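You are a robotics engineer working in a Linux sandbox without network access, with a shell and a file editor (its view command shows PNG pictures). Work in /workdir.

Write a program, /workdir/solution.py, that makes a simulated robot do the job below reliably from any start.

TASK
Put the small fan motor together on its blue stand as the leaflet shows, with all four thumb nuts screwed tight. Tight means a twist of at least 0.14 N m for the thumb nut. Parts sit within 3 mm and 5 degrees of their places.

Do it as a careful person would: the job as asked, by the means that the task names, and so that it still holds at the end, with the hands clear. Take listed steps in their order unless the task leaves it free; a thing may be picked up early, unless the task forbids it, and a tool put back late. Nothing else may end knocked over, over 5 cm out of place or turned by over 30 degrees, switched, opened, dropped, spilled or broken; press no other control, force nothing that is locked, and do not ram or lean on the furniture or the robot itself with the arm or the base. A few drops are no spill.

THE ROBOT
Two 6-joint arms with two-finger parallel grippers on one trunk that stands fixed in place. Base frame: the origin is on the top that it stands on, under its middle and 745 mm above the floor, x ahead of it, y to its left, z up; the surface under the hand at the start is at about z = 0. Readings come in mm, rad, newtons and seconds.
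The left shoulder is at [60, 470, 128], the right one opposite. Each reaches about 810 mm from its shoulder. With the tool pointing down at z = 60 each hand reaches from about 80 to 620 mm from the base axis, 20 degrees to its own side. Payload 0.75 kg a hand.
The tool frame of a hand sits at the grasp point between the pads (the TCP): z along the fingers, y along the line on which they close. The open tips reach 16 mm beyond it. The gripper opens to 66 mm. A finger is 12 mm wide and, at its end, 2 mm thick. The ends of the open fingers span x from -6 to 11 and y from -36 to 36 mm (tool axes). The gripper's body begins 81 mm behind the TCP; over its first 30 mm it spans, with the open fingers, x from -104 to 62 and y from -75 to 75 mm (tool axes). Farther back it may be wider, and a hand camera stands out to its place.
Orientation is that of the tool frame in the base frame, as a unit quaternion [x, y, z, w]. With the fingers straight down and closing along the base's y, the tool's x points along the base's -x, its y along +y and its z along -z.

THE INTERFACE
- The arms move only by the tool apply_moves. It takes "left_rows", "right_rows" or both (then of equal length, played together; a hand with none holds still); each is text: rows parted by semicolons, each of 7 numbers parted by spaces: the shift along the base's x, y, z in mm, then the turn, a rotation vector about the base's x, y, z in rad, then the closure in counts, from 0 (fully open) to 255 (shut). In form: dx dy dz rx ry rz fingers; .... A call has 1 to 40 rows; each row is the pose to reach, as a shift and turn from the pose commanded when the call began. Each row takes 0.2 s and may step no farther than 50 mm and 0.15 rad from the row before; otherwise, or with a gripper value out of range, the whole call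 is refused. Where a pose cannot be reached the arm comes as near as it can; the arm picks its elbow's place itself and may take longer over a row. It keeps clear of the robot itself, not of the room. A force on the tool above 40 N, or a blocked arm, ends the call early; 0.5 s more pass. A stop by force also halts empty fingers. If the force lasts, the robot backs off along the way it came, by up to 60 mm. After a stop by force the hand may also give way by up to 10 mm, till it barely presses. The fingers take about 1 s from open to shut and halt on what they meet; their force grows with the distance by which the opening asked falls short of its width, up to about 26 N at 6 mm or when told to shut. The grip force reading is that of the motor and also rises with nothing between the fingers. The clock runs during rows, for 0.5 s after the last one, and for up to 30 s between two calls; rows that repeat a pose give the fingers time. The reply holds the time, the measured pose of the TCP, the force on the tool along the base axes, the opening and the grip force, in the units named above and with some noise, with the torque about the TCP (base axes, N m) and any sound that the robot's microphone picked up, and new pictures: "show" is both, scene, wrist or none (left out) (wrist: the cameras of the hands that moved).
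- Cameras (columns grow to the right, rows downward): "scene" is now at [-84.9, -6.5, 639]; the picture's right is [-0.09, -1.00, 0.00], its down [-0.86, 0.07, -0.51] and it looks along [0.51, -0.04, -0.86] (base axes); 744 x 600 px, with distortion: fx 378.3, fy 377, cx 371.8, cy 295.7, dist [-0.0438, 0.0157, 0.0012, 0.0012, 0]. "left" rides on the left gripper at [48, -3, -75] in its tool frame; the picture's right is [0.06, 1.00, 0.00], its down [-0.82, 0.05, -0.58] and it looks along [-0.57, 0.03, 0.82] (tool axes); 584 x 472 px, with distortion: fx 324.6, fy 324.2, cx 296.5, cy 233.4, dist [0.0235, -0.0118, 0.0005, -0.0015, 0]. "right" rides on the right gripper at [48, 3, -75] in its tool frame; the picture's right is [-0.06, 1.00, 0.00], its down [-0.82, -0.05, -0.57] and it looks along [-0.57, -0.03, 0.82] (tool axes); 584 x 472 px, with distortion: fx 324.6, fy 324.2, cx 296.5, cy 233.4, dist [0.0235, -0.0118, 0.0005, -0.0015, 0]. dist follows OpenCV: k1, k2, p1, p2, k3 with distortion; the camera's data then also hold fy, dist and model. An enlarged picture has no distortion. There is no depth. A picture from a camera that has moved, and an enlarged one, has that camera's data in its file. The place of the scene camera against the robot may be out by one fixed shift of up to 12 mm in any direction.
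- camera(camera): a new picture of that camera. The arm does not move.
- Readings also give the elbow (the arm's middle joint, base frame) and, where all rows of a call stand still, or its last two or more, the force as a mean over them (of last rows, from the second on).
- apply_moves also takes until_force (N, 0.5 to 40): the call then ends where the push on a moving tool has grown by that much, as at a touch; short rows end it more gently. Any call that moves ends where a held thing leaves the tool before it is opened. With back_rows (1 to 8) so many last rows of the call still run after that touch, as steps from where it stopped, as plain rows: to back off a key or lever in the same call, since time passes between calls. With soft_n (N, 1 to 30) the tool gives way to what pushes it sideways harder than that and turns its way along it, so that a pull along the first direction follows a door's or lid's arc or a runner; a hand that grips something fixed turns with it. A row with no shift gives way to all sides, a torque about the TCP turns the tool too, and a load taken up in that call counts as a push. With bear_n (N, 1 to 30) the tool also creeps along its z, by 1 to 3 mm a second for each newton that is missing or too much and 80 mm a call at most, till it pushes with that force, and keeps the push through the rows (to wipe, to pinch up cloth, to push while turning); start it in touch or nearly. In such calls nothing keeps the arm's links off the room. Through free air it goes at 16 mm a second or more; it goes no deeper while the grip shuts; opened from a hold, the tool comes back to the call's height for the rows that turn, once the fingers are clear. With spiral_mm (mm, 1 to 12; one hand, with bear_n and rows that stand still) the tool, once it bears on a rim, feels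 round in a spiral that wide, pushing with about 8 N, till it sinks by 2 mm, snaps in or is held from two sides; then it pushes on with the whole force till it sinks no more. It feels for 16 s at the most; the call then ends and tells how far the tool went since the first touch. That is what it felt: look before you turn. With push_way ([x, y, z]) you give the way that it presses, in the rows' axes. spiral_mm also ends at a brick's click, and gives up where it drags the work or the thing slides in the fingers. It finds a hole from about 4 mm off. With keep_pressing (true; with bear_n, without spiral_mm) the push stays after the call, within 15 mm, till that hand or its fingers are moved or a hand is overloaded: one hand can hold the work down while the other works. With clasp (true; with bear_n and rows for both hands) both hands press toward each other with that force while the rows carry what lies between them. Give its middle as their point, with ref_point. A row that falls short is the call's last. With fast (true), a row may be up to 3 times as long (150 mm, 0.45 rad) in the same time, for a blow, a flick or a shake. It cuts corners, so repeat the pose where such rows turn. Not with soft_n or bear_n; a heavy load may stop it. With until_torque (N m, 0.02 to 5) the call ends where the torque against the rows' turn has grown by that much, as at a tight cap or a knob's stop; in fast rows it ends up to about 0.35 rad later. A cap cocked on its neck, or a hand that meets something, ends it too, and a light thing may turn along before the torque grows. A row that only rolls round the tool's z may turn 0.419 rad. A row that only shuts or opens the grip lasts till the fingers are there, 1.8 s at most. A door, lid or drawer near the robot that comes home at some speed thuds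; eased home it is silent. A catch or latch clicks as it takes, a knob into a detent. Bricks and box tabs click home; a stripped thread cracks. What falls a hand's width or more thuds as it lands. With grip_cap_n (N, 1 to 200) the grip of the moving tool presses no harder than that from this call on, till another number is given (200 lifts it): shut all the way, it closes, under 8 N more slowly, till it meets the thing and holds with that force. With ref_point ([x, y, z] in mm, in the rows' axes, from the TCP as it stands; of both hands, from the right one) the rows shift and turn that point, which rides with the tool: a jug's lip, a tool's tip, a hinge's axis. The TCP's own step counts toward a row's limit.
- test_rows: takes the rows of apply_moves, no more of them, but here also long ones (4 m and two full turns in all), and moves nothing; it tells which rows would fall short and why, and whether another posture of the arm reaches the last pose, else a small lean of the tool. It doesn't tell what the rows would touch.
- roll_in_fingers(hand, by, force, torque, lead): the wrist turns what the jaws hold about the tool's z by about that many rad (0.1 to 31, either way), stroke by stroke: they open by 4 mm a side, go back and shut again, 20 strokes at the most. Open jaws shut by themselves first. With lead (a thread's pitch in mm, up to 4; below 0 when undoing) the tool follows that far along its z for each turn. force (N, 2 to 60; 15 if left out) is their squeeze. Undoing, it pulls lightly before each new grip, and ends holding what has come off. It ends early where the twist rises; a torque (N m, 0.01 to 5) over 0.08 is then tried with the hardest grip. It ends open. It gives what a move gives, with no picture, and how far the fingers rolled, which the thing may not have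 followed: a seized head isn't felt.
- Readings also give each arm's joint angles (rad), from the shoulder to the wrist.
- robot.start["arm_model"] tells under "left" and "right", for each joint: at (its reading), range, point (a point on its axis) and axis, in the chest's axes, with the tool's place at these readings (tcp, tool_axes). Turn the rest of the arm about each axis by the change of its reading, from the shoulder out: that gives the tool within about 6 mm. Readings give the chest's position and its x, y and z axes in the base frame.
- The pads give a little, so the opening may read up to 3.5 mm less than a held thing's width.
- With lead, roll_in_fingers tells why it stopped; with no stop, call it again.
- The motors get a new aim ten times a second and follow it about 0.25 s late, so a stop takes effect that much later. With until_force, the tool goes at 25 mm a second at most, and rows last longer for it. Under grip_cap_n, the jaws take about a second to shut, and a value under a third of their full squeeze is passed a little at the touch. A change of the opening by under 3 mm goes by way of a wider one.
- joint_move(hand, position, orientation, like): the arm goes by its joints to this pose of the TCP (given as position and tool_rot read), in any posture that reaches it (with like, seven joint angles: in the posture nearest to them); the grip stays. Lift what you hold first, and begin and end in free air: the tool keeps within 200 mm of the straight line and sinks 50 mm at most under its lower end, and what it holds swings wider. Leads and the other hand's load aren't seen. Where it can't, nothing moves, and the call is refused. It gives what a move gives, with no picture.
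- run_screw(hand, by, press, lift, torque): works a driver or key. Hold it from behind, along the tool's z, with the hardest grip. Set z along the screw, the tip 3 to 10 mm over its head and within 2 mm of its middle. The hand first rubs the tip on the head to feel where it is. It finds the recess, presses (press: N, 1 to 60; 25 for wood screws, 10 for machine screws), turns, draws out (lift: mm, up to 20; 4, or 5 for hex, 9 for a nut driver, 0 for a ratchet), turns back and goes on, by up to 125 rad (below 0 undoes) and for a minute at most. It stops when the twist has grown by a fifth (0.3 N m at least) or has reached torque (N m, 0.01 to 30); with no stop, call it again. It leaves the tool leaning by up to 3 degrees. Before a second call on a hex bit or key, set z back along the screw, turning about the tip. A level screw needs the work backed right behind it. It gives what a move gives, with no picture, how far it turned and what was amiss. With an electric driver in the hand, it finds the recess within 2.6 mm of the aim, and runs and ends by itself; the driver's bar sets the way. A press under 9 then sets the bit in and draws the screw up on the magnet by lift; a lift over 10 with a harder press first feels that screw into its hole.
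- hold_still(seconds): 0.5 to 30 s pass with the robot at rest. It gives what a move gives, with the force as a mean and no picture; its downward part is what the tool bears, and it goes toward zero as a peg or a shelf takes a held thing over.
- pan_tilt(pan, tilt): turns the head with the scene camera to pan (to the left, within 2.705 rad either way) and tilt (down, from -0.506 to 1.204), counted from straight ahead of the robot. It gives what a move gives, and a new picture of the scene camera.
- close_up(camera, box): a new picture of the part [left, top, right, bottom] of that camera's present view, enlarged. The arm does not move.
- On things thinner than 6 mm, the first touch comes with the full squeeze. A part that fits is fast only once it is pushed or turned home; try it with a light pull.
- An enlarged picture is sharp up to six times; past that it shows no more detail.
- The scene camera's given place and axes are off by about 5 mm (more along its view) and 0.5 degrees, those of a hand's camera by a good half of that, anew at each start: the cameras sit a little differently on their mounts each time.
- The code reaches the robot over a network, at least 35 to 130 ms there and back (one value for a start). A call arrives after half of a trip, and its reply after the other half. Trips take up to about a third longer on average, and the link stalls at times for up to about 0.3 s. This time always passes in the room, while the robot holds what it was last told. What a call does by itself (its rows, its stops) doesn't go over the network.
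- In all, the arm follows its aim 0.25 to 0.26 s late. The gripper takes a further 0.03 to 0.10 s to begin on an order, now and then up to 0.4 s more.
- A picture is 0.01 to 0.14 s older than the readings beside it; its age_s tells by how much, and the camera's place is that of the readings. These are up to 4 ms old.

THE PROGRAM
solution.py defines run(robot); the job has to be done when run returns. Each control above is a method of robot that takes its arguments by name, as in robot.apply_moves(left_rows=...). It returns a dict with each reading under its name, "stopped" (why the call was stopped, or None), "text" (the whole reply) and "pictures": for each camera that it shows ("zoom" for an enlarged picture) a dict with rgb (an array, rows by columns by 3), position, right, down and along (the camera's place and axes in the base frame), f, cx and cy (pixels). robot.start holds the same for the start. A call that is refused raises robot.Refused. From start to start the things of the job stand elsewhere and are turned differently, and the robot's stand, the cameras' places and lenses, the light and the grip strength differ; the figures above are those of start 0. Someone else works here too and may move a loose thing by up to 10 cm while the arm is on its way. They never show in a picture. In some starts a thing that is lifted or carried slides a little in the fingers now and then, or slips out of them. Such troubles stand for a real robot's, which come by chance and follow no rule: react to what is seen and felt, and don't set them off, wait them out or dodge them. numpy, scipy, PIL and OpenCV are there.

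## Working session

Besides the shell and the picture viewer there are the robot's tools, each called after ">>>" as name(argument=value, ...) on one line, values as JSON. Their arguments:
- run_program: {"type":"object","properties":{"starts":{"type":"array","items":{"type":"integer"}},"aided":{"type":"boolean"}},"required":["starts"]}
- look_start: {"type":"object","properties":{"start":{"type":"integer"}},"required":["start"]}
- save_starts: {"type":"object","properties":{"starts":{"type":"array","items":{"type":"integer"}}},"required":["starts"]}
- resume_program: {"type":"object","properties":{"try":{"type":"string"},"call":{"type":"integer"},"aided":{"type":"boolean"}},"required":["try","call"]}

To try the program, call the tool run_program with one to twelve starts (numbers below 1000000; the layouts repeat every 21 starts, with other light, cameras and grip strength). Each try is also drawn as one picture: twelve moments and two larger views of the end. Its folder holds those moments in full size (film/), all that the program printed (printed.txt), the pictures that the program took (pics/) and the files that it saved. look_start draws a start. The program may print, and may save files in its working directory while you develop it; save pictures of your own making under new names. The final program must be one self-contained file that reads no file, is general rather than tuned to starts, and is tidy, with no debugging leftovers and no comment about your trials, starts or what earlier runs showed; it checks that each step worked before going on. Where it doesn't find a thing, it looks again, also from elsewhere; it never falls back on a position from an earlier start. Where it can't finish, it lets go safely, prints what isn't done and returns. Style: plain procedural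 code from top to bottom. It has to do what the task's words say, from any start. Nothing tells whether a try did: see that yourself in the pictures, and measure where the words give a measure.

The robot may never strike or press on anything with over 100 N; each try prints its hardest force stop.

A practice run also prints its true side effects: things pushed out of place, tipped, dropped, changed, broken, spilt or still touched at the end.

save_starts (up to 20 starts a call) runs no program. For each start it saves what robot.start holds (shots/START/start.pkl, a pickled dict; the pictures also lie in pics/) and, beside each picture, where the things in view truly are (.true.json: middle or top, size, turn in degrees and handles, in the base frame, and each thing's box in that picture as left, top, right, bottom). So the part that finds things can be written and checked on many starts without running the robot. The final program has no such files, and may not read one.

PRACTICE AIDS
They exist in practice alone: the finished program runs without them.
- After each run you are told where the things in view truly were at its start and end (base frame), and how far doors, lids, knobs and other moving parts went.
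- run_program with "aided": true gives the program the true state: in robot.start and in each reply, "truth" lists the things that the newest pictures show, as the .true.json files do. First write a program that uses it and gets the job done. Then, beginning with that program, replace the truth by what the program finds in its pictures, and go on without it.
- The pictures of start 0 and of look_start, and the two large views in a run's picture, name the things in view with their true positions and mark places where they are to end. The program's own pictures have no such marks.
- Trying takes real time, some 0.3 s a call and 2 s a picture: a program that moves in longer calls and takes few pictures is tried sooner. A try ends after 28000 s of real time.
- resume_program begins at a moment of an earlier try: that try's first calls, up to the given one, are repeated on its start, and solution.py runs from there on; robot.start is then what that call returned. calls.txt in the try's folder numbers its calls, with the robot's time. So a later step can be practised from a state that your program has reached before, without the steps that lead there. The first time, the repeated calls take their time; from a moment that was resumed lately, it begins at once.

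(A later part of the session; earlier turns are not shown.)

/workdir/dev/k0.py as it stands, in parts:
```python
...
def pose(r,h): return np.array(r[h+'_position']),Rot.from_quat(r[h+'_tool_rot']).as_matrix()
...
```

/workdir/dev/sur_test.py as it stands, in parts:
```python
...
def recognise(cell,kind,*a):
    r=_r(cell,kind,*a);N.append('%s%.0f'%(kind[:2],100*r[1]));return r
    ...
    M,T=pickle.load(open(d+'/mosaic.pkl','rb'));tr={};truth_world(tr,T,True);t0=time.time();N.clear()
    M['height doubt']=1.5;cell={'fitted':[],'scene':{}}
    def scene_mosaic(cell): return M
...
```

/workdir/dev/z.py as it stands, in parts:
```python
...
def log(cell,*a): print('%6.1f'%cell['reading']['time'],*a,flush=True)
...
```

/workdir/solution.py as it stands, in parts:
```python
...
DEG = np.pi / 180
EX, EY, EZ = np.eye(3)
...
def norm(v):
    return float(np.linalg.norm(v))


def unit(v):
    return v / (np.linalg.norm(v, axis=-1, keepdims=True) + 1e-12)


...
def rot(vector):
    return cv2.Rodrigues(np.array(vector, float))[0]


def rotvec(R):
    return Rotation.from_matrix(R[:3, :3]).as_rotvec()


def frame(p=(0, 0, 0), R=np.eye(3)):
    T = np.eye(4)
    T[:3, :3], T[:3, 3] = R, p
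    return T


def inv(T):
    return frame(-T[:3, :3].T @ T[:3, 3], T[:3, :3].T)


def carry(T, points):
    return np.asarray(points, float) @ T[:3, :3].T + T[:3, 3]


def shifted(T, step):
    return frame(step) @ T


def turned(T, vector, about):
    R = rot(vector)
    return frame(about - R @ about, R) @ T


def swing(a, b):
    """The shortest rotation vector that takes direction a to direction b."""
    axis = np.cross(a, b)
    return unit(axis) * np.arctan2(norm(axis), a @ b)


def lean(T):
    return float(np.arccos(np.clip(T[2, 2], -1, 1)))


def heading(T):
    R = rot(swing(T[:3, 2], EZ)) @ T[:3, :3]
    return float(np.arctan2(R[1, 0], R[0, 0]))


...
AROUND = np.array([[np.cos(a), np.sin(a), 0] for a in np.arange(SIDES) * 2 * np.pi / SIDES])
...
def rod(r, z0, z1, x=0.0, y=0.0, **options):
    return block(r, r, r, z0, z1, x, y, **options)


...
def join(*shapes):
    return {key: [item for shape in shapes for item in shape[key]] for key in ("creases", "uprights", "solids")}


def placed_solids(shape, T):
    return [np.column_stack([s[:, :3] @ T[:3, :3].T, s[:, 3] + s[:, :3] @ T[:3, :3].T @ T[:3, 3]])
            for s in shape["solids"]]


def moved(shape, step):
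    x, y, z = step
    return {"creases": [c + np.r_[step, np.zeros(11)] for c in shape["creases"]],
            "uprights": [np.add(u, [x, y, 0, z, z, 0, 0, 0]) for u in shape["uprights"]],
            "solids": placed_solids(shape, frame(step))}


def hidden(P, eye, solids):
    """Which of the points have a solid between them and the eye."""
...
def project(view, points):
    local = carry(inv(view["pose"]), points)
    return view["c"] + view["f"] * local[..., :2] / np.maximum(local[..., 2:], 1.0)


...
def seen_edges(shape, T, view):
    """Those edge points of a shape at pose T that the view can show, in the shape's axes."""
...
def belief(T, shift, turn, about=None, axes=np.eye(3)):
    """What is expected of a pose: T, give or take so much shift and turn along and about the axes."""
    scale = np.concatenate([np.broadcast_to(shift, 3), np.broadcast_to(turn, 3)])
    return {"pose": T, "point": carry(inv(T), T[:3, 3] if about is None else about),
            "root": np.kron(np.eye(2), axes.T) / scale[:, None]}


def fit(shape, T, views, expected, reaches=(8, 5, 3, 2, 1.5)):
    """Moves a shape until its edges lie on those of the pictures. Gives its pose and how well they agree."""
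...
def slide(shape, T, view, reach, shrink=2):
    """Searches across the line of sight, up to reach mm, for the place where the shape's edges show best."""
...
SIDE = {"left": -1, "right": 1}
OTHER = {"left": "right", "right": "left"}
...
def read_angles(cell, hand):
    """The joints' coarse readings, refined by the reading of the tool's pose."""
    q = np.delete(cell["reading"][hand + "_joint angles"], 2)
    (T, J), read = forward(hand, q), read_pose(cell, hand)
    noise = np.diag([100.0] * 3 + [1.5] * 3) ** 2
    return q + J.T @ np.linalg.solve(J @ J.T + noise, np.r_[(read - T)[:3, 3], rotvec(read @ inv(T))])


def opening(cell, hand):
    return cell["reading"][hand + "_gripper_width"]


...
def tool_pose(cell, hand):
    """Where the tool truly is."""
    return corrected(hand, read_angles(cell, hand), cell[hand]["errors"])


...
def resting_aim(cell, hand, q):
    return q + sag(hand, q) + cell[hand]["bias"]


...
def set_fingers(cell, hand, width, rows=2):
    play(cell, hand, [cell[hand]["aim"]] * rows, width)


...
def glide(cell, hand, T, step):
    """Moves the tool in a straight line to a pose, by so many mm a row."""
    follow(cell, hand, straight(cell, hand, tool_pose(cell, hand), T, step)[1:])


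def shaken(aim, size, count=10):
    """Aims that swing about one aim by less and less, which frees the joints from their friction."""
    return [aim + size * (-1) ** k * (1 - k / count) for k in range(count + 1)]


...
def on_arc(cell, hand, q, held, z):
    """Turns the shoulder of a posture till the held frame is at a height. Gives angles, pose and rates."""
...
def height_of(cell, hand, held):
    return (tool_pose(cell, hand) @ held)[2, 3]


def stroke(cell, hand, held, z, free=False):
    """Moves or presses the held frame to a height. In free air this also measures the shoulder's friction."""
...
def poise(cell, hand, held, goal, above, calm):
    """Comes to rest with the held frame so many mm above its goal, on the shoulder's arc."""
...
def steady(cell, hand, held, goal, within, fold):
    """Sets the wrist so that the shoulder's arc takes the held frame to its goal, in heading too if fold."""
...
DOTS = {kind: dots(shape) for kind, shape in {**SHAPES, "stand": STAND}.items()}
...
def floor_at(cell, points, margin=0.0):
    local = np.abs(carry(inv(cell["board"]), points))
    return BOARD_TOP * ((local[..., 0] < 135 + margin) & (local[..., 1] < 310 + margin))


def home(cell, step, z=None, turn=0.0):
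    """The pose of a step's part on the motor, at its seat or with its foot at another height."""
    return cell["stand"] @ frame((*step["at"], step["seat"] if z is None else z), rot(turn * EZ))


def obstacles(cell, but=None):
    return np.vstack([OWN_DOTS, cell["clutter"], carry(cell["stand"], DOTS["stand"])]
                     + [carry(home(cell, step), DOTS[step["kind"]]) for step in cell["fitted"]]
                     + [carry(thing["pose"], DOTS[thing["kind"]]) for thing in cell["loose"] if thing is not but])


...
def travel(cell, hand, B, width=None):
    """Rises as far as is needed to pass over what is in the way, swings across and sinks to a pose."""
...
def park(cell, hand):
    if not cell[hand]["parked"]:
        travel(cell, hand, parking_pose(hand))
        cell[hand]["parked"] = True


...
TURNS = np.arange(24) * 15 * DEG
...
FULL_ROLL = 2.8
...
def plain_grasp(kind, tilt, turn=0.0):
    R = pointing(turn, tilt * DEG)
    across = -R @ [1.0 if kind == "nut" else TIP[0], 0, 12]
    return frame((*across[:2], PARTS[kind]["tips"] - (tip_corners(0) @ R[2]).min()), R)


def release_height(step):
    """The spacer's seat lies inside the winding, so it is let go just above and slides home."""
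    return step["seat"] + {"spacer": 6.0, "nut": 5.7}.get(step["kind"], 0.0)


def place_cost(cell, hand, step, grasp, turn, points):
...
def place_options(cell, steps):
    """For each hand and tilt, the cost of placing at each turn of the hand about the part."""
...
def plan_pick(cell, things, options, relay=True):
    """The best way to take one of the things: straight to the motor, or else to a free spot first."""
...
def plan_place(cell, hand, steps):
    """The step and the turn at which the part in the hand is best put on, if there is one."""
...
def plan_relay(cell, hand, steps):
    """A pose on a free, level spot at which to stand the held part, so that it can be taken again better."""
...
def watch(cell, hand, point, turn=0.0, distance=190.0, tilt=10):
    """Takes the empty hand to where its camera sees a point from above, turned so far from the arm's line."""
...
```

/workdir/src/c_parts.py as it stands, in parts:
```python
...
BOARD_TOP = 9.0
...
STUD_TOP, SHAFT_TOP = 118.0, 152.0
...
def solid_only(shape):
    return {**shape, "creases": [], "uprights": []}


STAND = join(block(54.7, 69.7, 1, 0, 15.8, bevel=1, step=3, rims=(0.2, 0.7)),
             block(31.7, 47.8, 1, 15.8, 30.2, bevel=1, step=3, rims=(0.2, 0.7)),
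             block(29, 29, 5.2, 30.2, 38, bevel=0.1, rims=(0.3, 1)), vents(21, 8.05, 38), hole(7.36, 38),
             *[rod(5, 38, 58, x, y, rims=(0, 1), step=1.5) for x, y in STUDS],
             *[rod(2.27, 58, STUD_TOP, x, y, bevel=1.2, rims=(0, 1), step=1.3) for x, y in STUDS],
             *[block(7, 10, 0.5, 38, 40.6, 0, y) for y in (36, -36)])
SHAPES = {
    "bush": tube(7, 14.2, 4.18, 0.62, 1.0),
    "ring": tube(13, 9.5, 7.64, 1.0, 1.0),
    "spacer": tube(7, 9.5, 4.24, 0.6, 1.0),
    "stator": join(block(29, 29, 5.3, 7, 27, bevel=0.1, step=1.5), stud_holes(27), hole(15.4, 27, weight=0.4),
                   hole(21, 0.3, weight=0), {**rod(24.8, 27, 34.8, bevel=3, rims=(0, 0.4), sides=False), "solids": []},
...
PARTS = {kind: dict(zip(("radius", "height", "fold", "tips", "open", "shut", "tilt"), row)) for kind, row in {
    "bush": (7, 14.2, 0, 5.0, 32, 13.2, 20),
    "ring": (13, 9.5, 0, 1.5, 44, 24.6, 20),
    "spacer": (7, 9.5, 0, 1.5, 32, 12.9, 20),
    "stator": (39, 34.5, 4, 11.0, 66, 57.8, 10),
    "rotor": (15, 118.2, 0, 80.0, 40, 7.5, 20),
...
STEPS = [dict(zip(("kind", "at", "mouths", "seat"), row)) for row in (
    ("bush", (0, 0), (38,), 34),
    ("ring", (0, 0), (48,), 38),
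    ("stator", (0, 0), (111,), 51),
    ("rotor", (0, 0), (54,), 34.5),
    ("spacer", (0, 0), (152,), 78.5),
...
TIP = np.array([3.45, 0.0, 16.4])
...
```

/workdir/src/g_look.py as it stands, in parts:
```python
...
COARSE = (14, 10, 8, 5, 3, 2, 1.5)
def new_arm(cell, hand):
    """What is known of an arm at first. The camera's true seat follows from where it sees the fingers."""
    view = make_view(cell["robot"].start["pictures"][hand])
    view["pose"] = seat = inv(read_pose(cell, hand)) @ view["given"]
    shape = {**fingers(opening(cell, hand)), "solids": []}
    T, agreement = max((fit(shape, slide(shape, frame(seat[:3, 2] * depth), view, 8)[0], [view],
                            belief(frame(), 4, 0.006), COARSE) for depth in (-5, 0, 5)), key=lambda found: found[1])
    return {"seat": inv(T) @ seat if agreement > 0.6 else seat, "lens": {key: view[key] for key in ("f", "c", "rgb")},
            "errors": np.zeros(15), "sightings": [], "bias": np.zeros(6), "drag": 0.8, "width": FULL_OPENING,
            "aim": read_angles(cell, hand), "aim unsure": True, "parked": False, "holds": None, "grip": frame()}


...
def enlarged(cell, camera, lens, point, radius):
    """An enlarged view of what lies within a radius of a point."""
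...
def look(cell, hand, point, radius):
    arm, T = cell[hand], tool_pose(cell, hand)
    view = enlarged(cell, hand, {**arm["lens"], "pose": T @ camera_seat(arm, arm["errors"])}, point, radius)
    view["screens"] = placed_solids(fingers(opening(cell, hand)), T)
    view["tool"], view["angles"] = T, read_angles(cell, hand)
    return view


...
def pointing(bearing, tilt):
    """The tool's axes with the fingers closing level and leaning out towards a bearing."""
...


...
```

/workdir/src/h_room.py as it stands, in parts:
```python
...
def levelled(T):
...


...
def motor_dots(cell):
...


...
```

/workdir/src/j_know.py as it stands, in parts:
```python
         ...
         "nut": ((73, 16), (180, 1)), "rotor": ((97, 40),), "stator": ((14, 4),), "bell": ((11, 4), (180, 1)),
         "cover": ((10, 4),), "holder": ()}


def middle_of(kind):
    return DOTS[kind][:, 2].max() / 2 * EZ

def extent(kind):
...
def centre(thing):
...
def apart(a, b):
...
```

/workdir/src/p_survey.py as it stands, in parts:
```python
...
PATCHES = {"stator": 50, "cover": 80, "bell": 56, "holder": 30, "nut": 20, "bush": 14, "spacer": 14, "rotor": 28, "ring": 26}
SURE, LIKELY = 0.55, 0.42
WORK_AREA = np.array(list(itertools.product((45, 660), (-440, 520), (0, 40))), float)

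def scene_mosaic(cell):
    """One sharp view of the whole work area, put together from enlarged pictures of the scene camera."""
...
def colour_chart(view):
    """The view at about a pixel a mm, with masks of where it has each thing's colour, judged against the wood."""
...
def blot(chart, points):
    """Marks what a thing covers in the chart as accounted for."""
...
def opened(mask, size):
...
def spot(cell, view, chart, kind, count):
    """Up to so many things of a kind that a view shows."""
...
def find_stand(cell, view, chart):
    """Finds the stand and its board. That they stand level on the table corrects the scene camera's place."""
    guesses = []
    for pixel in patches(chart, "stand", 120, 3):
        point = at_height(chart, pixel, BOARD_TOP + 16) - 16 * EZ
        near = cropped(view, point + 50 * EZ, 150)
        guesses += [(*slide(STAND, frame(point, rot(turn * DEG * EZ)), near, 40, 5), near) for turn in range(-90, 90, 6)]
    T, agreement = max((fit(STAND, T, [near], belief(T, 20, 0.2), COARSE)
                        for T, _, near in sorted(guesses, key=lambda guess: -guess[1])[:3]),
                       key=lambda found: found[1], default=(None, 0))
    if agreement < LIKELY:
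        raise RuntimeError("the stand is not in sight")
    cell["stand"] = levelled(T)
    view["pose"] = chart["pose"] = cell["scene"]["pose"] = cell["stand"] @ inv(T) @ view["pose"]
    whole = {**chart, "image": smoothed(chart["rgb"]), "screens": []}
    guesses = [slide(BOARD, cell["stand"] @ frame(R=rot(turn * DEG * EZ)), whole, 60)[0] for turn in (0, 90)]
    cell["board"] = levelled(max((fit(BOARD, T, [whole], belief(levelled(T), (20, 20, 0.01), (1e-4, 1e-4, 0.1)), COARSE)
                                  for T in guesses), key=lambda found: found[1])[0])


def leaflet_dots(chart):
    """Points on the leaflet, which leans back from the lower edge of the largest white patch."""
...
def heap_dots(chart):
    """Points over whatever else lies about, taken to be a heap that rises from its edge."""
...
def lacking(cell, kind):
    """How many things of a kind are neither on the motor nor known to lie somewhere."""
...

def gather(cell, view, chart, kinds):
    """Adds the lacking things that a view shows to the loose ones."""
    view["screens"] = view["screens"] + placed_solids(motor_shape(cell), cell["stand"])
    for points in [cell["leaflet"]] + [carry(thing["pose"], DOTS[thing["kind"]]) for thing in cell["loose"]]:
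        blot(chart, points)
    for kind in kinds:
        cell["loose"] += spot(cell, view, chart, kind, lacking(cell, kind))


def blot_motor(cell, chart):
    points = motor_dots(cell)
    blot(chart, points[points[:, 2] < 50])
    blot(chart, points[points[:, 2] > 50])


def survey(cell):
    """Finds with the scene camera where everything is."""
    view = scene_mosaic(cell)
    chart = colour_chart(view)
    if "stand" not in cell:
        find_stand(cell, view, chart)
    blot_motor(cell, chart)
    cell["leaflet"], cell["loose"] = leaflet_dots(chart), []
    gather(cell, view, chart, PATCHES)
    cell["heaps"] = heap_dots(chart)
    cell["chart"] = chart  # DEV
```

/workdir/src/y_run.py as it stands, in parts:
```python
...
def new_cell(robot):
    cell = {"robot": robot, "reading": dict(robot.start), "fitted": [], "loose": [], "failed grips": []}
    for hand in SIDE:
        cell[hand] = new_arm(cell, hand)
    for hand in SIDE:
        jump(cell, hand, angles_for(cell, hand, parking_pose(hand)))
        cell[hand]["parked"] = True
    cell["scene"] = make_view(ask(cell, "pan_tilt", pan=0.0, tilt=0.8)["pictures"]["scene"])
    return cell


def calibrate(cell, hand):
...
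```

```bash
cd /workdir && cat > src/k_motor.py <<'EOF'
# ---------------------------------------------------------------- seeing the motor and what a hand holds

SHAFT_END = rod(4, -30, 0.7, bevel=1, step=0.7, rims=(0, 1))
PADS = np.array([TIP[0], 0, 12])


def motor_shape(cell, rotor=True):
    """The stand with the parts that are on it. The rotor has too much play to do more than hide things."""
    shapes = {**SHAPES, "rotor": solid_only(SHAPES["rotor"]) if rotor else join()}
    return join(STAND, *[moved(shapes[step["kind"]], (*step["at"], step["seat"])) for step in cell["fitted"]])


def behind_motor(cell, view, drift=np.eye(4), rotor=True):
    return {**view, "screens": view["screens"] + placed_solids(motor_shape(cell, rotor), drift @ cell["stand"])}


def track(shape, T, view, expected, doubt):
    """Fits a shape that is most likely at a pose but may be so many mm away."""
    near, far = (fit(shape, guess, [view], expected, COARSE) for guess in (T, slide(shape, T, view, doubt, 3)[0]))
    return far if far[1] > near[1] + 0.03 else near


def see_shaft(cell, view, drift=np.eye(4)):
    """Notes how far the top of the rotor's shaft leans from the motor's axis."""
    T = drift @ cell["stand"] @ frame((*cell["shaft"], SHAFT_TOP))
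    view = behind_motor(cell, view, drift, rotor=False)
    if not hidden(T[None, :3, 3], view["pose"][:3, 3], view["screens"])[0]:
        T, agreement = track(SHAFT_END, T, view, belief(T, (1.5, 1.5, 0.05), 0.001), 4)
        draw(cell, view, SHAFT_END, T, "shaft")  # DEV
        log(cell, "shaft %.2f" % agreement, (inv(drift @ cell["stand"]) @ T)[:3, 3])  # DEV
        if agreement > 0.45:
            cell["shaft"] = (inv(drift @ cell["stand"]) @ T)[:2, 3].clip(-5, 5)


def see_motor(cell, hand, shaft):
    """Notes by what drift the motor, as the hand's camera now sees it, differs from where it stands."""
    arm = cell[hand]
    S = arm["drift"] @ cell["stand"]
    view = look(cell, hand, carry(S, 75 * EZ), 85)
    view["screens"] += placed_solids(SHAPES[arm["holds"]], view["tool"] @ arm["grip"])
    T, agreement = track(motor_shape(cell), S, view, belief(S, 2, (0.003, 0.003, 0.02), carry(S, 60 * EZ)), 6)
    draw(cell, view, motor_shape(cell), T, "motor")  # DEV
    log(cell, "motor %.2f" % agreement, carry(inv(cell["stand"]) @ T, 100 * EZ) - 100 * EZ, rotvec(T @ inv(cell["stand"])) / DEG)  # DEV
    if agreement > 0.45:
        arm["drift"] = T @ inv(cell["stand"])
        if shaft:
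            see_shaft(cell, view, arm["drift"])


def still_holds(cell, hand):
    return cell[hand]["holds"] and abs(opening(cell, hand) - PARTS[cell[hand]["holds"]]["shut"]) < 2.5


def see_held(cell, hand):
    """Measures how the held part sits in the fingers, where it may have slid or swung."""
    arm, tool = cell[hand], tool_pose(cell, hand)
    kind, T, pads = arm["holds"], tool @ arm["grip"], carry(tool, PADS)
    if not still_holds(cell, hand):
        raise RuntimeError("the %s is not properly in the fingers" % kind)
    shape, play = SHAPES[kind], 0.002 if extent(kind) < 20 else 0.02
    view = behind_motor(cell, look(cell, hand, carry(T, middle_of(kind)), extent(kind) + 7), arm["drift"])
    same = fit(shape, T, [view], belief(T, (1, 0.3, 1), play, pads, tool[:3, :3]), COARSE)
    guesses = sorted((slide(shape, turned(T, angle * tool[:3, 1], pads), view, 7, 4) for angle in np.r_[-0.36:0.37:0.12]),
                     key=lambda guess: -guess[1])
    other = max((fit(shape, guess, [view], belief(T, (3, 0.3, 3), (play, 0.2, play), pads, tool[:3, :3]), COARSE)
                 for guess, _ in guesses[:2]), key=lambda found: found[1])
    T, agreement = other if other[1] > same[1] + 0.05 else same
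    draw(cell, view, shape, T, "held")  # DEV
    log(cell, "held", kind, "w", opening(cell, hand), *["%.2f %s %s |" % (a, carry(inv(tool) @ X @ inv(arm["grip"]), PADS) - PADS, rotvec(inv(tool) @ X @ inv(arm["grip"])) / DEG) for X, a in (same, other)])  # DEV
    if agreement > 0.3:
        arm["grip"] = inv(tool) @ T


EOF
cat > src/l_pick.py <<'EOF'
# ---------------------------------------------------------------- taking a part and setting it down

def inspect(cell, hand, thing):
    """Makes sure from close by that a thing is still there, and measures how it lies."""
    kind, point = thing["kind"], centre(thing)
    watch(cell, hand, point)
    view = behind_motor(cell, look(cell, hand, point, extent(kind) + 22))
    T, agreement = fit(SHAPES[kind], thing["pose"], [view], belief(thing["pose"], 3, 0.1, point), COARSE)
    if not thing.get("on motor"):
        T, agreement = recognise(cell, kind, view, point, 18)
    draw(cell, view, SHAPES[kind], T, "inspect")  # DEV
    log(cell, "inspect", kind, "%.2f" % agreement, point, carry(T, middle_of(kind)) - point, "lean %.0f" % (lean(T) / DEG))  # DEV
    if agreement < LIKELY:
        raise RuntimeError("the %s is not where it was seen" % kind)
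    thing["seen"], off = T, carry(T, middle_of(kind)) - point
    T = shifted(T, -off * (norm(off[:2]) < 4))
    P = carry(T, DOTS[kind])
    thing["pose"] = T if thing.get("on motor") else shifted(T, (floor_at(cell, P, -2) - P[:, 2]).max() * EZ)


def see_lying(cell, hand, kind, T, doubt):
    """The pose of a part that lies within so many mm of where it was last seen."""
    middle = carry(T, middle_of(kind))
    view = behind_motor(cell, look(cell, hand, middle, extent(kind) + 4 + doubt))
    seen, agreement = track(SHAPES[kind], T, view, belief(T, doubt / 3, 0.002 if extent(kind) < 20 else 0.02, middle), doubt)
    draw(cell, view, SHAPES[kind], seen, "lying")  # DEV
    log(cell, "lying", kind, "%.2f" % agreement, carry(seen, middle_of(kind)) - middle, rotvec(seen @ inv(T)) / DEG)  # DEV
    if agreement < 0.33:
        raise RuntimeError("the %s has moved" % kind)
    return seen


def reach_round(cell, plan):
    """Brings the open fingers down on both sides of a part. Gives the part's pose."""
    hand, kind, T = plan["hand"], plan["thing"]["kind"], plan["thing"]["seen"]
    part = PARTS[kind]
    pads = frame((part["tips"] + 4) * EZ)
    held, above = inv(plan["grasp"]) @ pads, min(20, part["height"] - part["tips"] + 4)
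    aligned = kind in ("stator", "bell") or lean(T) > 14 * DEG
    travel(cell, hand, shifted(T @ plan["grasp"], 35 * EZ), plan["width"])
    T = see_lying(cell, hand, kind, T, 10)
    for tries in range(4):
        poise(cell, hand, held, T @ pads, above, tries == 0)
        T = see_lying(cell, hand, kind, T, 4)
        goal, across = T @ pads, (T @ plan["grasp"])[:3, 1]
        low, high = (on_arc(cell, hand, read_angles(cell, hand), held, goal[2, 3] + z)[1] for z in (0, above / 3))
        stray = ((low - high)[:2, 3] @ across[:2]) * across * [1, 1, 0] * (plan["width"] < part["shut"] + 12)
        steady(cell, hand, held, shifted(goal, stray), 0.7, aligned)
        if stroke(cell, hand, held, goal[2, 3]) > 1.3:
            stroke(cell, hand, held, goal[2, 3] - 2)
        T = see_lying(cell, hand, kind, T, 4)
        off = (inv(tool_pose(cell, hand)) @ T @ pads - held)[:3, 3]
        depth = (T @ pads)[2, 3] - height_of(cell, hand, held)
        log(cell, "at grasp", off, "depth %.1f" % depth)  # DEV
        if np.hypot(off[0], off[2]) < (1.6 + 0.4 * tries) * (1 + (extent(kind) > 20)):
            return T
    raise RuntimeError("the fingers don't get round the %s" % kind)


def squared(kind, grip):
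    """A grip as the closing pads leave it: in their middle, and with the part's sides along them."""
    middle = carry(grip, (PARTS[kind]["tips"] + 4) * EZ)
    side = unit(EY - grip[1, 2] * grip[:3, 2])
    if kind in ("stator", "bell"):
        side = max((sign * grip[:3, k] for sign in (1, -1) for k in (0, 1)), key=lambda way: way[1])
    return shifted(turned(grip, swing(side, EY), middle), -middle[1] * EY)


def pick(cell, plan):
    hand, kind = plan["hand"], plan["thing"]["kind"]
    arm = cell[hand]
    cell["failed grips"].append(plan["thing"]["pose"] @ plan["grasp"])
    T = reach_round(cell, plan)
    arm["grip"], arm["drift"] = squared(kind, inv(tool_pose(cell, hand)) @ T), frame()
    set_fingers(cell, hand, 0)
    log(cell, "shut", opening(cell, hand), cell["reading"][hand + "_finger_force"])  # DEV
    if abs(opening(cell, hand) - PARTS[kind]["shut"]) > 2:
        raise RuntimeError("the fingers closed to %.1f mm on the %s" % (opening(cell, hand), kind))
    arm["holds"], cell["loose"] = kind, [thing for thing in cell["loose"] if thing is not plan["thing"]]
    rise(cell, hand)
    see_held(cell, hand)
    cell["failed grips"].pop()


def rise(cell, hand):
    """Goes slowly straight up, at the motor till the fingers and what they hold are above it."""
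    T = tool_pose(cell, hand)
    lowest = min(carry(T, TIP)[2], height_of(cell, hand, cell[hand]["grip"]) if cell[hand]["holds"] else np.inf)
    over_motor = norm((carry(T, TIP) - cell["stand"][:3, 3])[:2]) < 55
    glide(cell, hand, shifted(T, max(30, over_motor * (motor_dots(cell)[:, 2].max() + 12 - lowest)) * EZ), 7)


def let_go(cell, hand):
    """Takes the load off the arm, opens the fingers a little and rises."""
    play(cell, hand, [resting_aim(cell, hand, read_angles(cell, hand))] * 2)
    cell[hand]["holds"] = None
    if cell[hand]["width"] < opening(cell, hand) - 2:
        set_fingers(cell, hand, opening(cell, hand) + 7, 3)
    rise(cell, hand)


def set_down(cell, hand, T):
    """Stands the held part on a free spot, feeling for the floor."""
    arm = cell[hand]
    travel(cell, hand, shifted(T, 30 * EZ) @ inv(arm["grip"]))
    see_held(cell, hand)
    poise(cell, hand, arm["grip"], T, 8, True)
    for depth in (4, 8, 12):
        if stroke(cell, hand, arm["grip"], T[2, 3] - depth) > 2.5:
            break
    log(cell, "set down", depth, height_of(cell, hand, arm["grip"]) - T[2, 3])  # DEV
    let_go(cell, hand)


EOF
cat > src/m_put.py <<'EOF'
# ---------------------------------------------------------------- putting a part on the motor

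NUDGES = [0 * EZ, 0 * EZ, *(1.3 * AROUND[::3]), *(2.4 * AROUND[1::2])]


def goal_of(cell, hand, step, turn, z):
    """The pose that the held part is to have at a height; the shaft's lean counts for what goes over it."""
    share = np.clip((z - 40) / (SHAFT_TOP - 45), 0, 1) * (step["mouths"][0] > STUD_TOP)
    return cell[hand]["drift"] @ shifted(home(cell, step, z, turn), cell["stand"][:3, :2] @ cell["shaft"] * share)


def enter(cell, hand, step, turn, mouth):
    """Gets the held part through a mouth. If it lands on the rim, it is lifted and aimed anew."""
    arm, fold = cell[hand], PARTS[step["kind"]]["fold"]
    first, least = mouth == step["mouths"][0], 1.0 if step["kind"] == "nut" else 2.3
    for tries, nudge in enumerate(NUDGES):
        poise(cell, hand, arm["grip"], goal_of(cell, hand, step, turn, mouth), 7, first and tries % 4 == 0)
        see_motor(cell, hand, mouth > STUD_TOP)
        see_held(cell, hand)
        goal = shifted(goal_of(cell, hand, step, turn, mouth), nudge)
        steady(cell, hand, arm["grip"], goal, 0.45 if first else 0.7, fold)
        depth = 6 - stroke(cell, hand, arm["grip"], goal[2, 3] - 6)
        if depth < least:
            depth = 9 - stroke(cell, hand, arm["grip"], goal[2, 3] - 9)
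        log(cell, "ENTER", step["kind"], mouth, "try", tries, "depth %.1f" % depth, where(cell, hand))  # DEV
        if depth > least and (step["kind"] != "nut" or depth < 4.5):
            return
    raise RuntimeError("the %s doesn't go on" % step["kind"])


def lower(cell, hand, step, turn):
    """Slides the held part down to its seat in short moves, and wiggles it where it sticks."""
    arm, z = cell[hand], release_height(step)
    bottom, stuck = goal_of(cell, hand, step, turn, z)[2, 3], 0
    left = height_of(cell, hand, arm["grip"]) - bottom
    while left > 1.3 and stuck < 4:
        if left > 8:
            glide(cell, hand, goal_of(cell, hand, step, turn, z + max(4, left - 11)) @ inv(arm["grip"]), 4)
        else:
            stroke(cell, hand, arm["grip"], bottom - (1 if z > step["seat"] else 4) - stuck)
        before, left = left, height_of(cell, hand, arm["grip"]) - bottom
        if left > 1.3 and before - left < 1.5:
            stuck += 1
            play(cell, hand, shaken(arm["aim"], np.array([0, 0, 0, 0.025 * (-1) ** stuck, 0.025, 0.03]), 6))
            left = height_of(cell, hand, arm["grip"]) - bottom
    see_held(cell, hand)
    left = height_of(cell, hand, arm["grip"]) - bottom
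    log(cell, "LOWERED", step["kind"], "left %.1f" % left, "stuck", stuck, where(cell, hand))  # DEV
    if left > 6:
        raise RuntimeError("the %s sticks %.0f mm above its seat" % (step["kind"], left))


def put_on(cell, hand, step, turn):
    top = motor_dots(cell)[:, 2].max() - BOARD_TOP
    travel(cell, hand, home(cell, step, top + 22, turn) @ inv(cell[hand]["grip"]))
    cell["begun"] = step
    see_held(cell, hand)
    for mouth in step["mouths"]:
        enter(cell, hand, step, turn, mouth)
    if step["kind"] == "nut":
        cell[hand]["holds"] = None
        roll_to(cell, hand, FULL_ROLL)
        screw(cell, hand, step)
    else:
        lower(cell, hand, step, turn)
    let_go(cell, hand)


EOF
cat > src/n_nut.py <<'EOF'
# ---------------------------------------------------------------- screwing a thumb nut down

TIPS = frame((0.7, 0, TIP[2]), pointing(0, 0))
ROLL_STIFFNESS, ROLL_FRICTION = 9.0, 0.045
TIGHT, WELL_TIGHT = 0.16, 0.2


def roll_to(cell, hand, angle):
    """Turns the last joint alone; a growing angle screws a nut on."""
    play(cell, hand, [np.r_[cell[hand]["aim"][:5], SIDE[hand] * angle]])


def twist(cell, hand):
    """The torque on what the fingers hold, in N m, from how far the last joint trails its aim."""
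    return ROLL_STIFFNESS * SIDE[hand] * (cell[hand]["aim"] - read_angles(cell, hand))[5] - ROLL_FRICTION


def see_nut(cell, hand, step, z):
    """Looks at a nut that is about so high on its stud. Gives its pose and its height."""
    T = cell[hand]["drift"] @ home(cell, step, z)
    view = look(cell, hand, carry(T, 17 * EZ), 20)
    view = behind_motor(cell, view, cell[hand]["drift"])
    seen, agreement = track(SHAPES["nut"], T, view, belief(T, (2, 2, 1), 0.001), 6)
    draw(cell, view, SHAPES["nut"], seen, "nut")  # DEV
    log(cell, "nut %.2f" % agreement, (seen - T)[:2, 3], "z %.1f" % (z + (seen - T)[2, 3]), "in hand", carry(inv(view["tool"]) @ seen, 17 * EZ))  # DEV
    if agreement < 0.33:
        raise RuntimeError("the nut is not on its stud")
    return seen, z + (seen - T)[2, 3]


def centre_on(cell, hand, nut, tips):
    """Sets the open fingers round a nut, with their tips so high above its foot."""
    z = nut[2, 3] + tips
    for tries in range(3):
        if abs(height_of(cell, hand, TIPS) - z) > 1.2 + 0.3 * tries:
            stroke(cell, hand, TIPS, z + 8)
            stroke(cell, hand, TIPS, z, height_of(cell, hand, TIPS) > z + 3)
    goal = frame((*nut[:2, 3], z), rot(heading(tool_pose(cell, hand) @ TIPS) * EZ))
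    steady(cell, hand, TIPS, goal, 0.8, False)


def run_down(cell, hand, checks, idle):
    """One stroke of the wrist, in so many parts. Tells whether the twist rose, as it does on the seat."""
    set_fingers(cell, hand, 13)
    for angle in np.linspace(-FULL_ROLL, FULL_ROLL, checks + 1)[1:]:
        roll_to(cell, hand, angle)
        log(cell, "  run %.1f twist %.3f" % (angle, twist(cell, hand)), cell["reading"][hand + "_torque"][2], opening(cell, hand))  # DEV
        if twist(cell, hand) > np.median(idle) + 0.06:
            return True
        idle.append(twist(cell, hand))
    return False


def tighten(cell, hand):
    """Turns a seated nut in small steps with the hardest grip. Gives the largest twist that it bore."""
    set_fingers(cell, hand, 0)
    most = 0.0
    for angle in -FULL_ROLL + np.r_[0.03:0.7:0.04]:
        roll_to(cell, hand, angle)
        most = max(most, twist(cell, hand))
        log(cell, "  tighten %.2f twist %.3f" % (angle, twist(cell, hand)), cell["reading"][hand + "_torque"][2], opening(cell, hand))  # DEV
        if most > WELL_TIGHT or opening(cell, hand) < 17:
            break
    return most


def screw(cell, hand, step, z=115.0):
    """Runs a nut down stroke by stroke from a height, and tightens it."""
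    idle, seated = [0.02], False
    for _ in range(14):
        roll_to(cell, hand, SIDE[hand] * read_angles(cell, hand)[5])
        set_fingers(cell, hand, 25, 3)
        roll_to(cell, hand, -FULL_ROLL)
        nut, z = see_nut(cell, hand, step, np.clip(z, step["seat"], release_height(step)))
        centre_on(cell, hand, nut, 13 if seated else np.clip(124.5 - z, 12, 14))
        if not seated:
            seated = run_down(cell, hand, 1 if z > step["seat"] + 2.2 and len(idle) < 4 else 7, idle)
        elif tighten(cell, hand) > TIGHT and z < step["seat"] + 2:
            log(cell, "TIGHT", step["at"])  # DEV
            cell["tight"].append(step)
            return
        else:
            seated = twist(cell, hand) > np.median(idle) + 0.04
    raise RuntimeError("a nut doesn't get tight")


def resume_nut(cell, step, z):
    """Goes back to a nut that is on its stud but not yet tight."""
    grasp, points = plain_grasp("nut", 0), obstacles(cell)
    cost, hand, turn = min((place_cost(cell, hand, step, grasp, turn, points), hand, turn) for hand in SIDE for turn in TURNS)
    if cost == np.inf:
        raise RuntimeError("no hand reaches a nut")
    cell[hand]["drift"] = frame()
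    travel(cell, hand, home(cell, step, SHAFT_TOP + 10, turn) @ grasp, 28)
    goal = home(cell, step, z + 14, turn)
    poise(cell, hand, TIPS, goal, 14, True)
    steady(cell, hand, TIPS, goal, 0.7, False)
    stroke(cell, hand, TIPS, goal[2, 3])
    screw(cell, hand, step, z)
    let_go(cell, hand)


EOF
python3 - <<'EOF'
s=open('src/p_survey.py').read()
s=s.replace("SURE, LIKELY = 0.55, 0.42\n","")
i=s.index('def gather(')
s=s[:i]+'''def gather(cell, view, chart, kinds):
    """Adds the lacking things that a view shows to the loose ones."""
    for points in [cell["leaflet"]] + [carry(thing["pose"], DOTS[thing["kind"]]) for thing in cell["loose"]]:
        blot(chart, points)
    for kind in kinds:
        cell["loose"] += spot(cell, behind_motor(cell, view), chart, kind, lacking(cell, kind))


def blot_motor(cell, chart):
    points = motor_dots({**cell, "fitted": cell["fitted"] + [cell["begun"]] * bool(cell["begun"])})
    blot(chart, points[(points[:, 2] > 26) & (points[:, 2] < 50)])
    blot(chart, points[points[:, 2] > 40])
    chart["free"] &= 1 - cv2.dilate(opened(chart["stand"], 5), np.ones((5, 5), np.uint8))


def follow_stand(cell):
    """Measures anew where the stand is, as it is loose. Gives the view of the motor."""
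    S, begun = cell["stand"], cell["begun"]
    view = enlarged(cell, "scene", cell["scene"], carry(S, 65 * EZ), 110)
    screens = placed_solids(SHAPES[begun["kind"]], home(cell, begun)) if begun else []
    T, agreement = track(motor_shape(cell), S, {**view, "screens": screens}, belief(S, (20, 20, 0.02), (1e-4, 1e-4, 0.2)), 40)
    draw(cell, view, motor_shape(cell), T, "stand")  # DEV
    log(cell, "STAND %.2f" % agreement, (T - S)[:3, 3], "%.1f" % (heading(T) / DEG))  # DEV
    if agreement > LIKELY:
        cell["stand"] = levelled(T)
    return view


def check_begun(cell, view):
    """Looks whether the part that was last brought to the motor is home, or is stuck on the way."""
    step = cell["begun"]
    kind, seen = step["kind"], (frame(), 0.0)
    view = behind_motor(cell, view)
    for z in np.arange(step["seat"], step["mouths"][0] + 3, 2.5):
        T = home(cell, step, z)
        found = fit(SHAPES[kind], T, [view], belief(T, (0.15, 0.15, 1), 0.01), COARSE[3:])
        seen = found if found[1] > seen[1] + 0.03 else seen
    T, agreement = seen
    z = T[2, 3] - BOARD_TOP
    draw(cell, view, SHAPES[kind], T, "check")  # DEV
    log(cell, "CHECK", kind, "%.2f" % agreement, (T - home(cell, step))[:3, 3], "lean %.1f" % (lean(T) / DEG), "lacking", lacking(cell, kind))  # DEV
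    if agreement < 0.35 or not lacking(cell, kind):
        cell["begun"] = None
    elif z < step["seat"] + 2 and (kind != "nut" or step in cell["tight"]):
        cell["fitted"].append(step)
        cell["begun"] = None
    else:
        cell["loose"].append({"kind": kind, "pose": T, "on motor": True})


def survey(cell):
    """Finds with the scene camera where everything is. What it can't see is taken to lie where it lay."""
    view = scene_mosaic(cell)
    chart = colour_chart(view)
    if "stand" not in cell:
        find_stand(cell, view, chart)
    motor_view = follow_stand(cell)
    blot_motor(cell, chart)
    earlier, cell["loose"], cell["leaflet"] = cell["loose"], [], leaflet_dots(chart)
    gather(cell, view, chart, PATCHES)
    blot(chart, motor_dots(cell))
    cell["heaps"] = heap_dots(chart)
    if cell["begun"]:
        check_begun(cell, motor_view)
    if any(step["kind"] == "rotor" for step in cell["fitted"]):
        see_shaft(cell, motor_view)
    for thing in earlier:
        if lacking(cell, thing["kind"]) and all(apart(thing, other) > 15 for other in cell["loose"]):
            cell["loose"].append({**thing, "unseen": True})
    log_survey(cell, chart)  # DEV


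def search(cell, kind):
    """Looks with the hands' cameras for a part that the scene camera doesn't show, first round the motor."""
    spots = [cell["stand"][:3, 3] + step for step in ((90, 40, 0), (90, -40, 0))]
    for point in spots + [np.array([x, y, 0.0]) for y in (330, 130, -100, -300) for x in (450, 220)]:
        hand = "left" if point[1] > cell["stand"][1, 3] else "right"
        watch(cell, hand, point, distance=240)
        view = look(cell, hand, point, 300)
        chart = colour_chart(view)
        blot_motor(cell, chart)
        gather(cell, view, chart, [kind])
        if any(thing["kind"] == kind for thing in cell["loose"]):
            return
    raise RuntimeError("no %s is to be found" % kind)


'''
open('src/p_survey.py','w').write(s)

s=open('src/j_know.py').read()
s=s.replace('''"cover": ((10, 4),), "holder": ()}
''','''"cover": ((10, 4),), "holder": ()}
SURE, LIKELY = 0.52, 0.42
''')
open('src/j_know.py','w').write(s)
s=open('src/g_look.py').read()
s=s.replace('"holds": None, "grip": frame()}','"holds": None, "grip": frame(), "drift": frame()}')
open('src/g_look.py','w').write(s)
s=open('src/c_parts.py').read()
s=s.replace('"bush": (7, 14.2, 0, 5.0,','"bush": (7, 14.2, 0, 5.8,')
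open('src/c_parts.py','w').write(s)

s=open('src/y_run.py').read()
s=s.replace('"failed grips": []}','"failed grips": [],\n            "begun": None, "tight": [], "shaft": np.zeros(2)}')
s+='''def next_steps(cell):
    """The step that is due; the nuts may go on in any order."""
    steps = [step for step in STEPS if step not in cell["fitted"]]
    return steps if steps and steps[0]["kind"] == "nut" else steps[:1]


def free_hands(cell):
    """Sets down what a hand still holds and takes both arms out of the way."""
    for hand in SIDE:
        if still_holds(cell, hand):
            rise(cell, hand)
            see_held(cell, hand)
            set_down(cell, hand, plan_relay(cell, hand, next_steps(cell)))
        elif cell[hand]["holds"] or cell[hand]["width"] < opening(cell, hand) - 2:
            let_go(cell, hand)
        park(cell, hand)


def do_step(cell, steps):
    """Fetches a part and puts it on, or first to a spot from which it can be taken better."""
    kind = steps[0]["kind"]
    if not any(thing["kind"] == kind for thing in cell["loose"]):
        search(cell, kind)
    things = [thing for thing in cell["loose"] if thing["kind"] == kind]
    things = [thing for thing in things if thing.get("on motor")] or [thing for thing in things if not thing.get("unseen")] or things
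    if kind == "nut" and things[0].get("on motor"):
        cell["loose"] = [thing for thing in cell["loose"] if thing is not things[0]]
        return resume_nut(cell, cell["begun"], things[0]["pose"][2, 3] - BOARD_TOP)
    options = place_options(cell, steps)
    plan = plan_pick(cell, things, options)
    thing = plan.get("thing", things[0])
    hand = plan.get("hand", "left" if centre(thing)[1] > 0 else "right")
    for _ in SIDE:
        inspect(cell, hand, thing)
        plan = plan_pick(cell, [thing], options)
        if plan["cost"] == np.inf:
            raise RuntimeError("no hand can take the %s" % kind)
        if plan["hand"] == hand:
            break
        hand = plan["hand"]
    log(cell, "PLAN", kind, {key: plan[key] for key in ("hand", "tilt", "width", "direct")}, "turn %.0f cost %.0f" % (plan["turn"] / DEG, plan["cost"]))  # DEV
    park(cell, OTHER[hand])
    pick(cell, plan)
    place = plan_place(cell, hand, steps) if plan["direct"] else None
    if place:
        put_on(cell, hand, *place)
    else:
        set_down(cell, hand, plan_relay(cell, hand, steps))


def run(robot):
    cell = new_cell(robot)
    survey(cell)
    for hand in SIDE:
        calibrate(cell, hand)
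    tries = [0] * (len(STEPS) + 1)
    while next_steps(cell) and tries[len(cell["fitted"])] < 8:
        try:
            tries[len(cell["fitted"])] += 1
            free_hands(cell)
            survey(cell)
            if len(cell["fitted"]) >= STOP: break  # DEV
            if next_steps(cell):
                do_step(cell, next_steps(cell))
        except (RuntimeError, robot.Refused) as trouble:
            log(cell, "TROUBLE", trouble, where_raised())  # DEV
            print("Setback:", trouble)
    free_hands(cell)
    undone = [step["kind"] for step in STEPS if step not in cell["fitted"]]
    print("Not done: " + ", ".join(undone) if undone else "The motor is together and its four nuts are tight.")
    print(" " * 3000)  # DEV
'''
open('src/y_run.py','w').write(s)
s=open('src/l_pick.py').read()
s=s.replace('''    if agreement < LIKELY:
        raise RuntimeError("the %s is not where''','''    if agreement < LIKELY:
        cell["loose"] = [other for other in cell["loose"] if other is not thing]
        raise RuntimeError("the %s is not where''')
open('src/l_pick.py','w').write(s)
EOF
cat >> dev/z.py <<'EOF'
import traceback
STOP=99;NP=[0]
def draw(cell,view,shape,T,name):
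    k=1.3;im=cv2.resize(view['rgb'][:,:,::-1],None,fx=k,fy=k,interpolation=cv2.INTER_CUBIC);P,t,w=seen_edges(shape,T,view)
    for (u,v) in project(view,carry(T,P)): cv2.circle(im,(int(round((u+.5)*k-.5)),int(round((v+.5)*k-.5))),1,(0,255,0),-1)
    os.makedirs('d',exist_ok=True);cv2.imwrite('d/%06.1f_%s.jpg'%(cell['reading']['time'],name),im)
    pickle.dump(({k:v for k,v in view.items() if k in('f','c','pose','screens','tool','height doubt')},cv2.imencode('.webp',view['rgb'],[cv2.IMWRITE_WEBP_QUALITY,95])[1],T),open('d/%06.1f_%s.pkl'%(cell['reading']['time'],name),'wb'))
def where(cell,hand):
    arm=cell[hand];T=inv(arm['drift']@cell['stand'])@tool_pose(cell,hand)@arm['grip']
    return '%s %s F %s'%(T[:3,3],T[:2,2]/DEG,cell['reading'][hand+'_wrist_force'])
def where_raised(): return '>'.join(f.name for f in traceback.extract_tb(__import__('sys').exc_info()[2])[1:])
def log_survey(cell,ch):
    if 'reading' not in cell: cell['chart']=ch;return
    cv2.imwrite('d/%06.1f_survey.jpg'%cell['reading']['time'],(ch['rgb'][:,:,::-1]*(.6+.4*ch['free'][...,None])).astype(np.uint8))
    log(cell,'SURVEY fitted',len(cell['fitted']),'cpu %.0f'%time.process_time(),' '.join('%s%s(%.0f,%.0f%s)%.0f'%(t['kind'][:3],'?'*bool(t.get('unseen')),*centre(t)[:2],',L%.0f'%(lean(t['pose'])/DEG) if lean(t['pose'])>.1 else '',100*t.get('agreement',0)) for t in cell['loose']),'lacking',[k for k in PATCHES if lacking(cell,k)])
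    pickle.dump({k:v for k,v in cell.items() if k not in('robot','reading','scene','left','right')},open('d/%06.1f_cell.pkl'%cell['reading']['time'],'wb'))
_ask=ask
def ask(cell,control,**a):
    r=_ask(cell,control,**a)
    for l in r['text'].split('\n'):
        if 'sound' in l.lower() or 'heard' in l.lower(): log(cell,'SOUND',l[:150])
    return r
EOF
sed -i "s/    cell={'fitted':\[\],'scene':{}}/XX/; s/cell={'fitted':\[\],'scene':{}}/cell={'fitted':[],'scene':{},'loose':[],'begun':None};follow_stand=lambda c:None/" dev/sur_test.py
python3 build.py dev/z.py STOP=2 && python3 -m pyflakes solution.py 2>&1 | head
```

```text
python3.13: No module named pyflakes
```

>>> run_program(starts=[0], aided=true)

```text
start 0: the program ran to its end; ended at 740 s after 483 calls; force stops 0; side effects: none; picture: runs/022_start0/film.png
truly, at the start (base frame, mm): bronze bush middle [421.0, 113.0, 16.0], turned 125.0 degrees; felt oil ring middle [482.0, 20.0, 14.0], turned -1.0 degrees; bronze bush middle [459.0, 61.0, 16.0], turned 116.0 degrees; felt oil ring middle [261.0, 268.0, 14.0], turned -3.0 degrees; copper wound stator middle [278.0, 175.0, 26.0], turned 3.0 degrees; rotor middle [178.0, -207.0, 59.0], turned 99.0 degrees; shaft spacer middle [452.0, 359.0, 5.0], turned 79.0 degrees; end bell middle [101.0, 72.0, 9.0], turned 11.0 degrees; round vented cover middle [479.0, -285.0, 19.0], turned -72.0 degrees; thumb nut middle [275.0, 90.0, 20.0], turned 87.0 degrees; thumb nut middle [489.0, -110.0, 20.0], turned 100.0 degrees; thumb nut middle [292.0, -235.0, 20.0], turned -117.0 degrees; thumb nut middle [446.0, -29.0, 20.0], turned 162.0 degrees; motor stand middle [353.0, 20.0, 68.0], turned -90.0 degrees; motor parts board middle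 [363.0, 20.0, 13.0], turned -90.0 degrees; motor leaflet middle [621.0, 17.0, 133.0], turned -93.0 degrees
truly, at the end (base frame, mm): bronze bush middle [355.0, 22.0, 51.0], turned 148.0 degrees; felt oil ring middle [483.0, 20.0, 14.0], turned -1.0 degrees; bronze bush middle [339.0, 10.0, 54.0], turned 133.0 degrees; felt oil ring middle [262.0, 268.0, 14.0], turned -4.0 degrees; copper wound stator middle [279.0, 175.0, 26.0], turned 3.0 degrees; rotor middle [178.0, -207.0, 59.0], turned 99.0 degrees; shaft spacer middle [452.0, 359.0, 5.0], turned 79.0 degrees; end bell middle [101.0, 72.0, 9.0], turned 11.0 degrees; round vented cover middle [479.0, -285.0, 19.0], turned -71.0 degrees; thumb nut middle [276.0, 90.0, 20.0], turned 87.0 degrees; thumb nut middle [490.0, -110.0, 20.0], turned 100.0 degrees; thumb nut middle [293.0, -235.0, 20.0], turned -117.0 degrees; thumb nut middle [447.0, -29.0, 20.0], turned 162.0 degrees; yellow t-shirt middle [311.0, 558.0, 32.0], its own corners (two of the hem, then the upper outer ends) [[290.0, 615.0, 1.0], [337.0, 565.0, 1.0], [301.0, 452.0, 4.0], [275.0, 530.0, 1.0]], the middle of its top edge [278.0, 543.0, 59.0], 18% lying open; green shorts middle [600.0, 515.0, 31.0], its own corners (two of the hem, then the upper outer ends) [[638.0, 484.0, 1.0], [675.0, 581.0, 2.0], [484.0, 580.0, 2.0], [559.0, 461.0, 2.0]], the middle of its top edge [500.0, 428.0, 1.0], 22% lying open
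```

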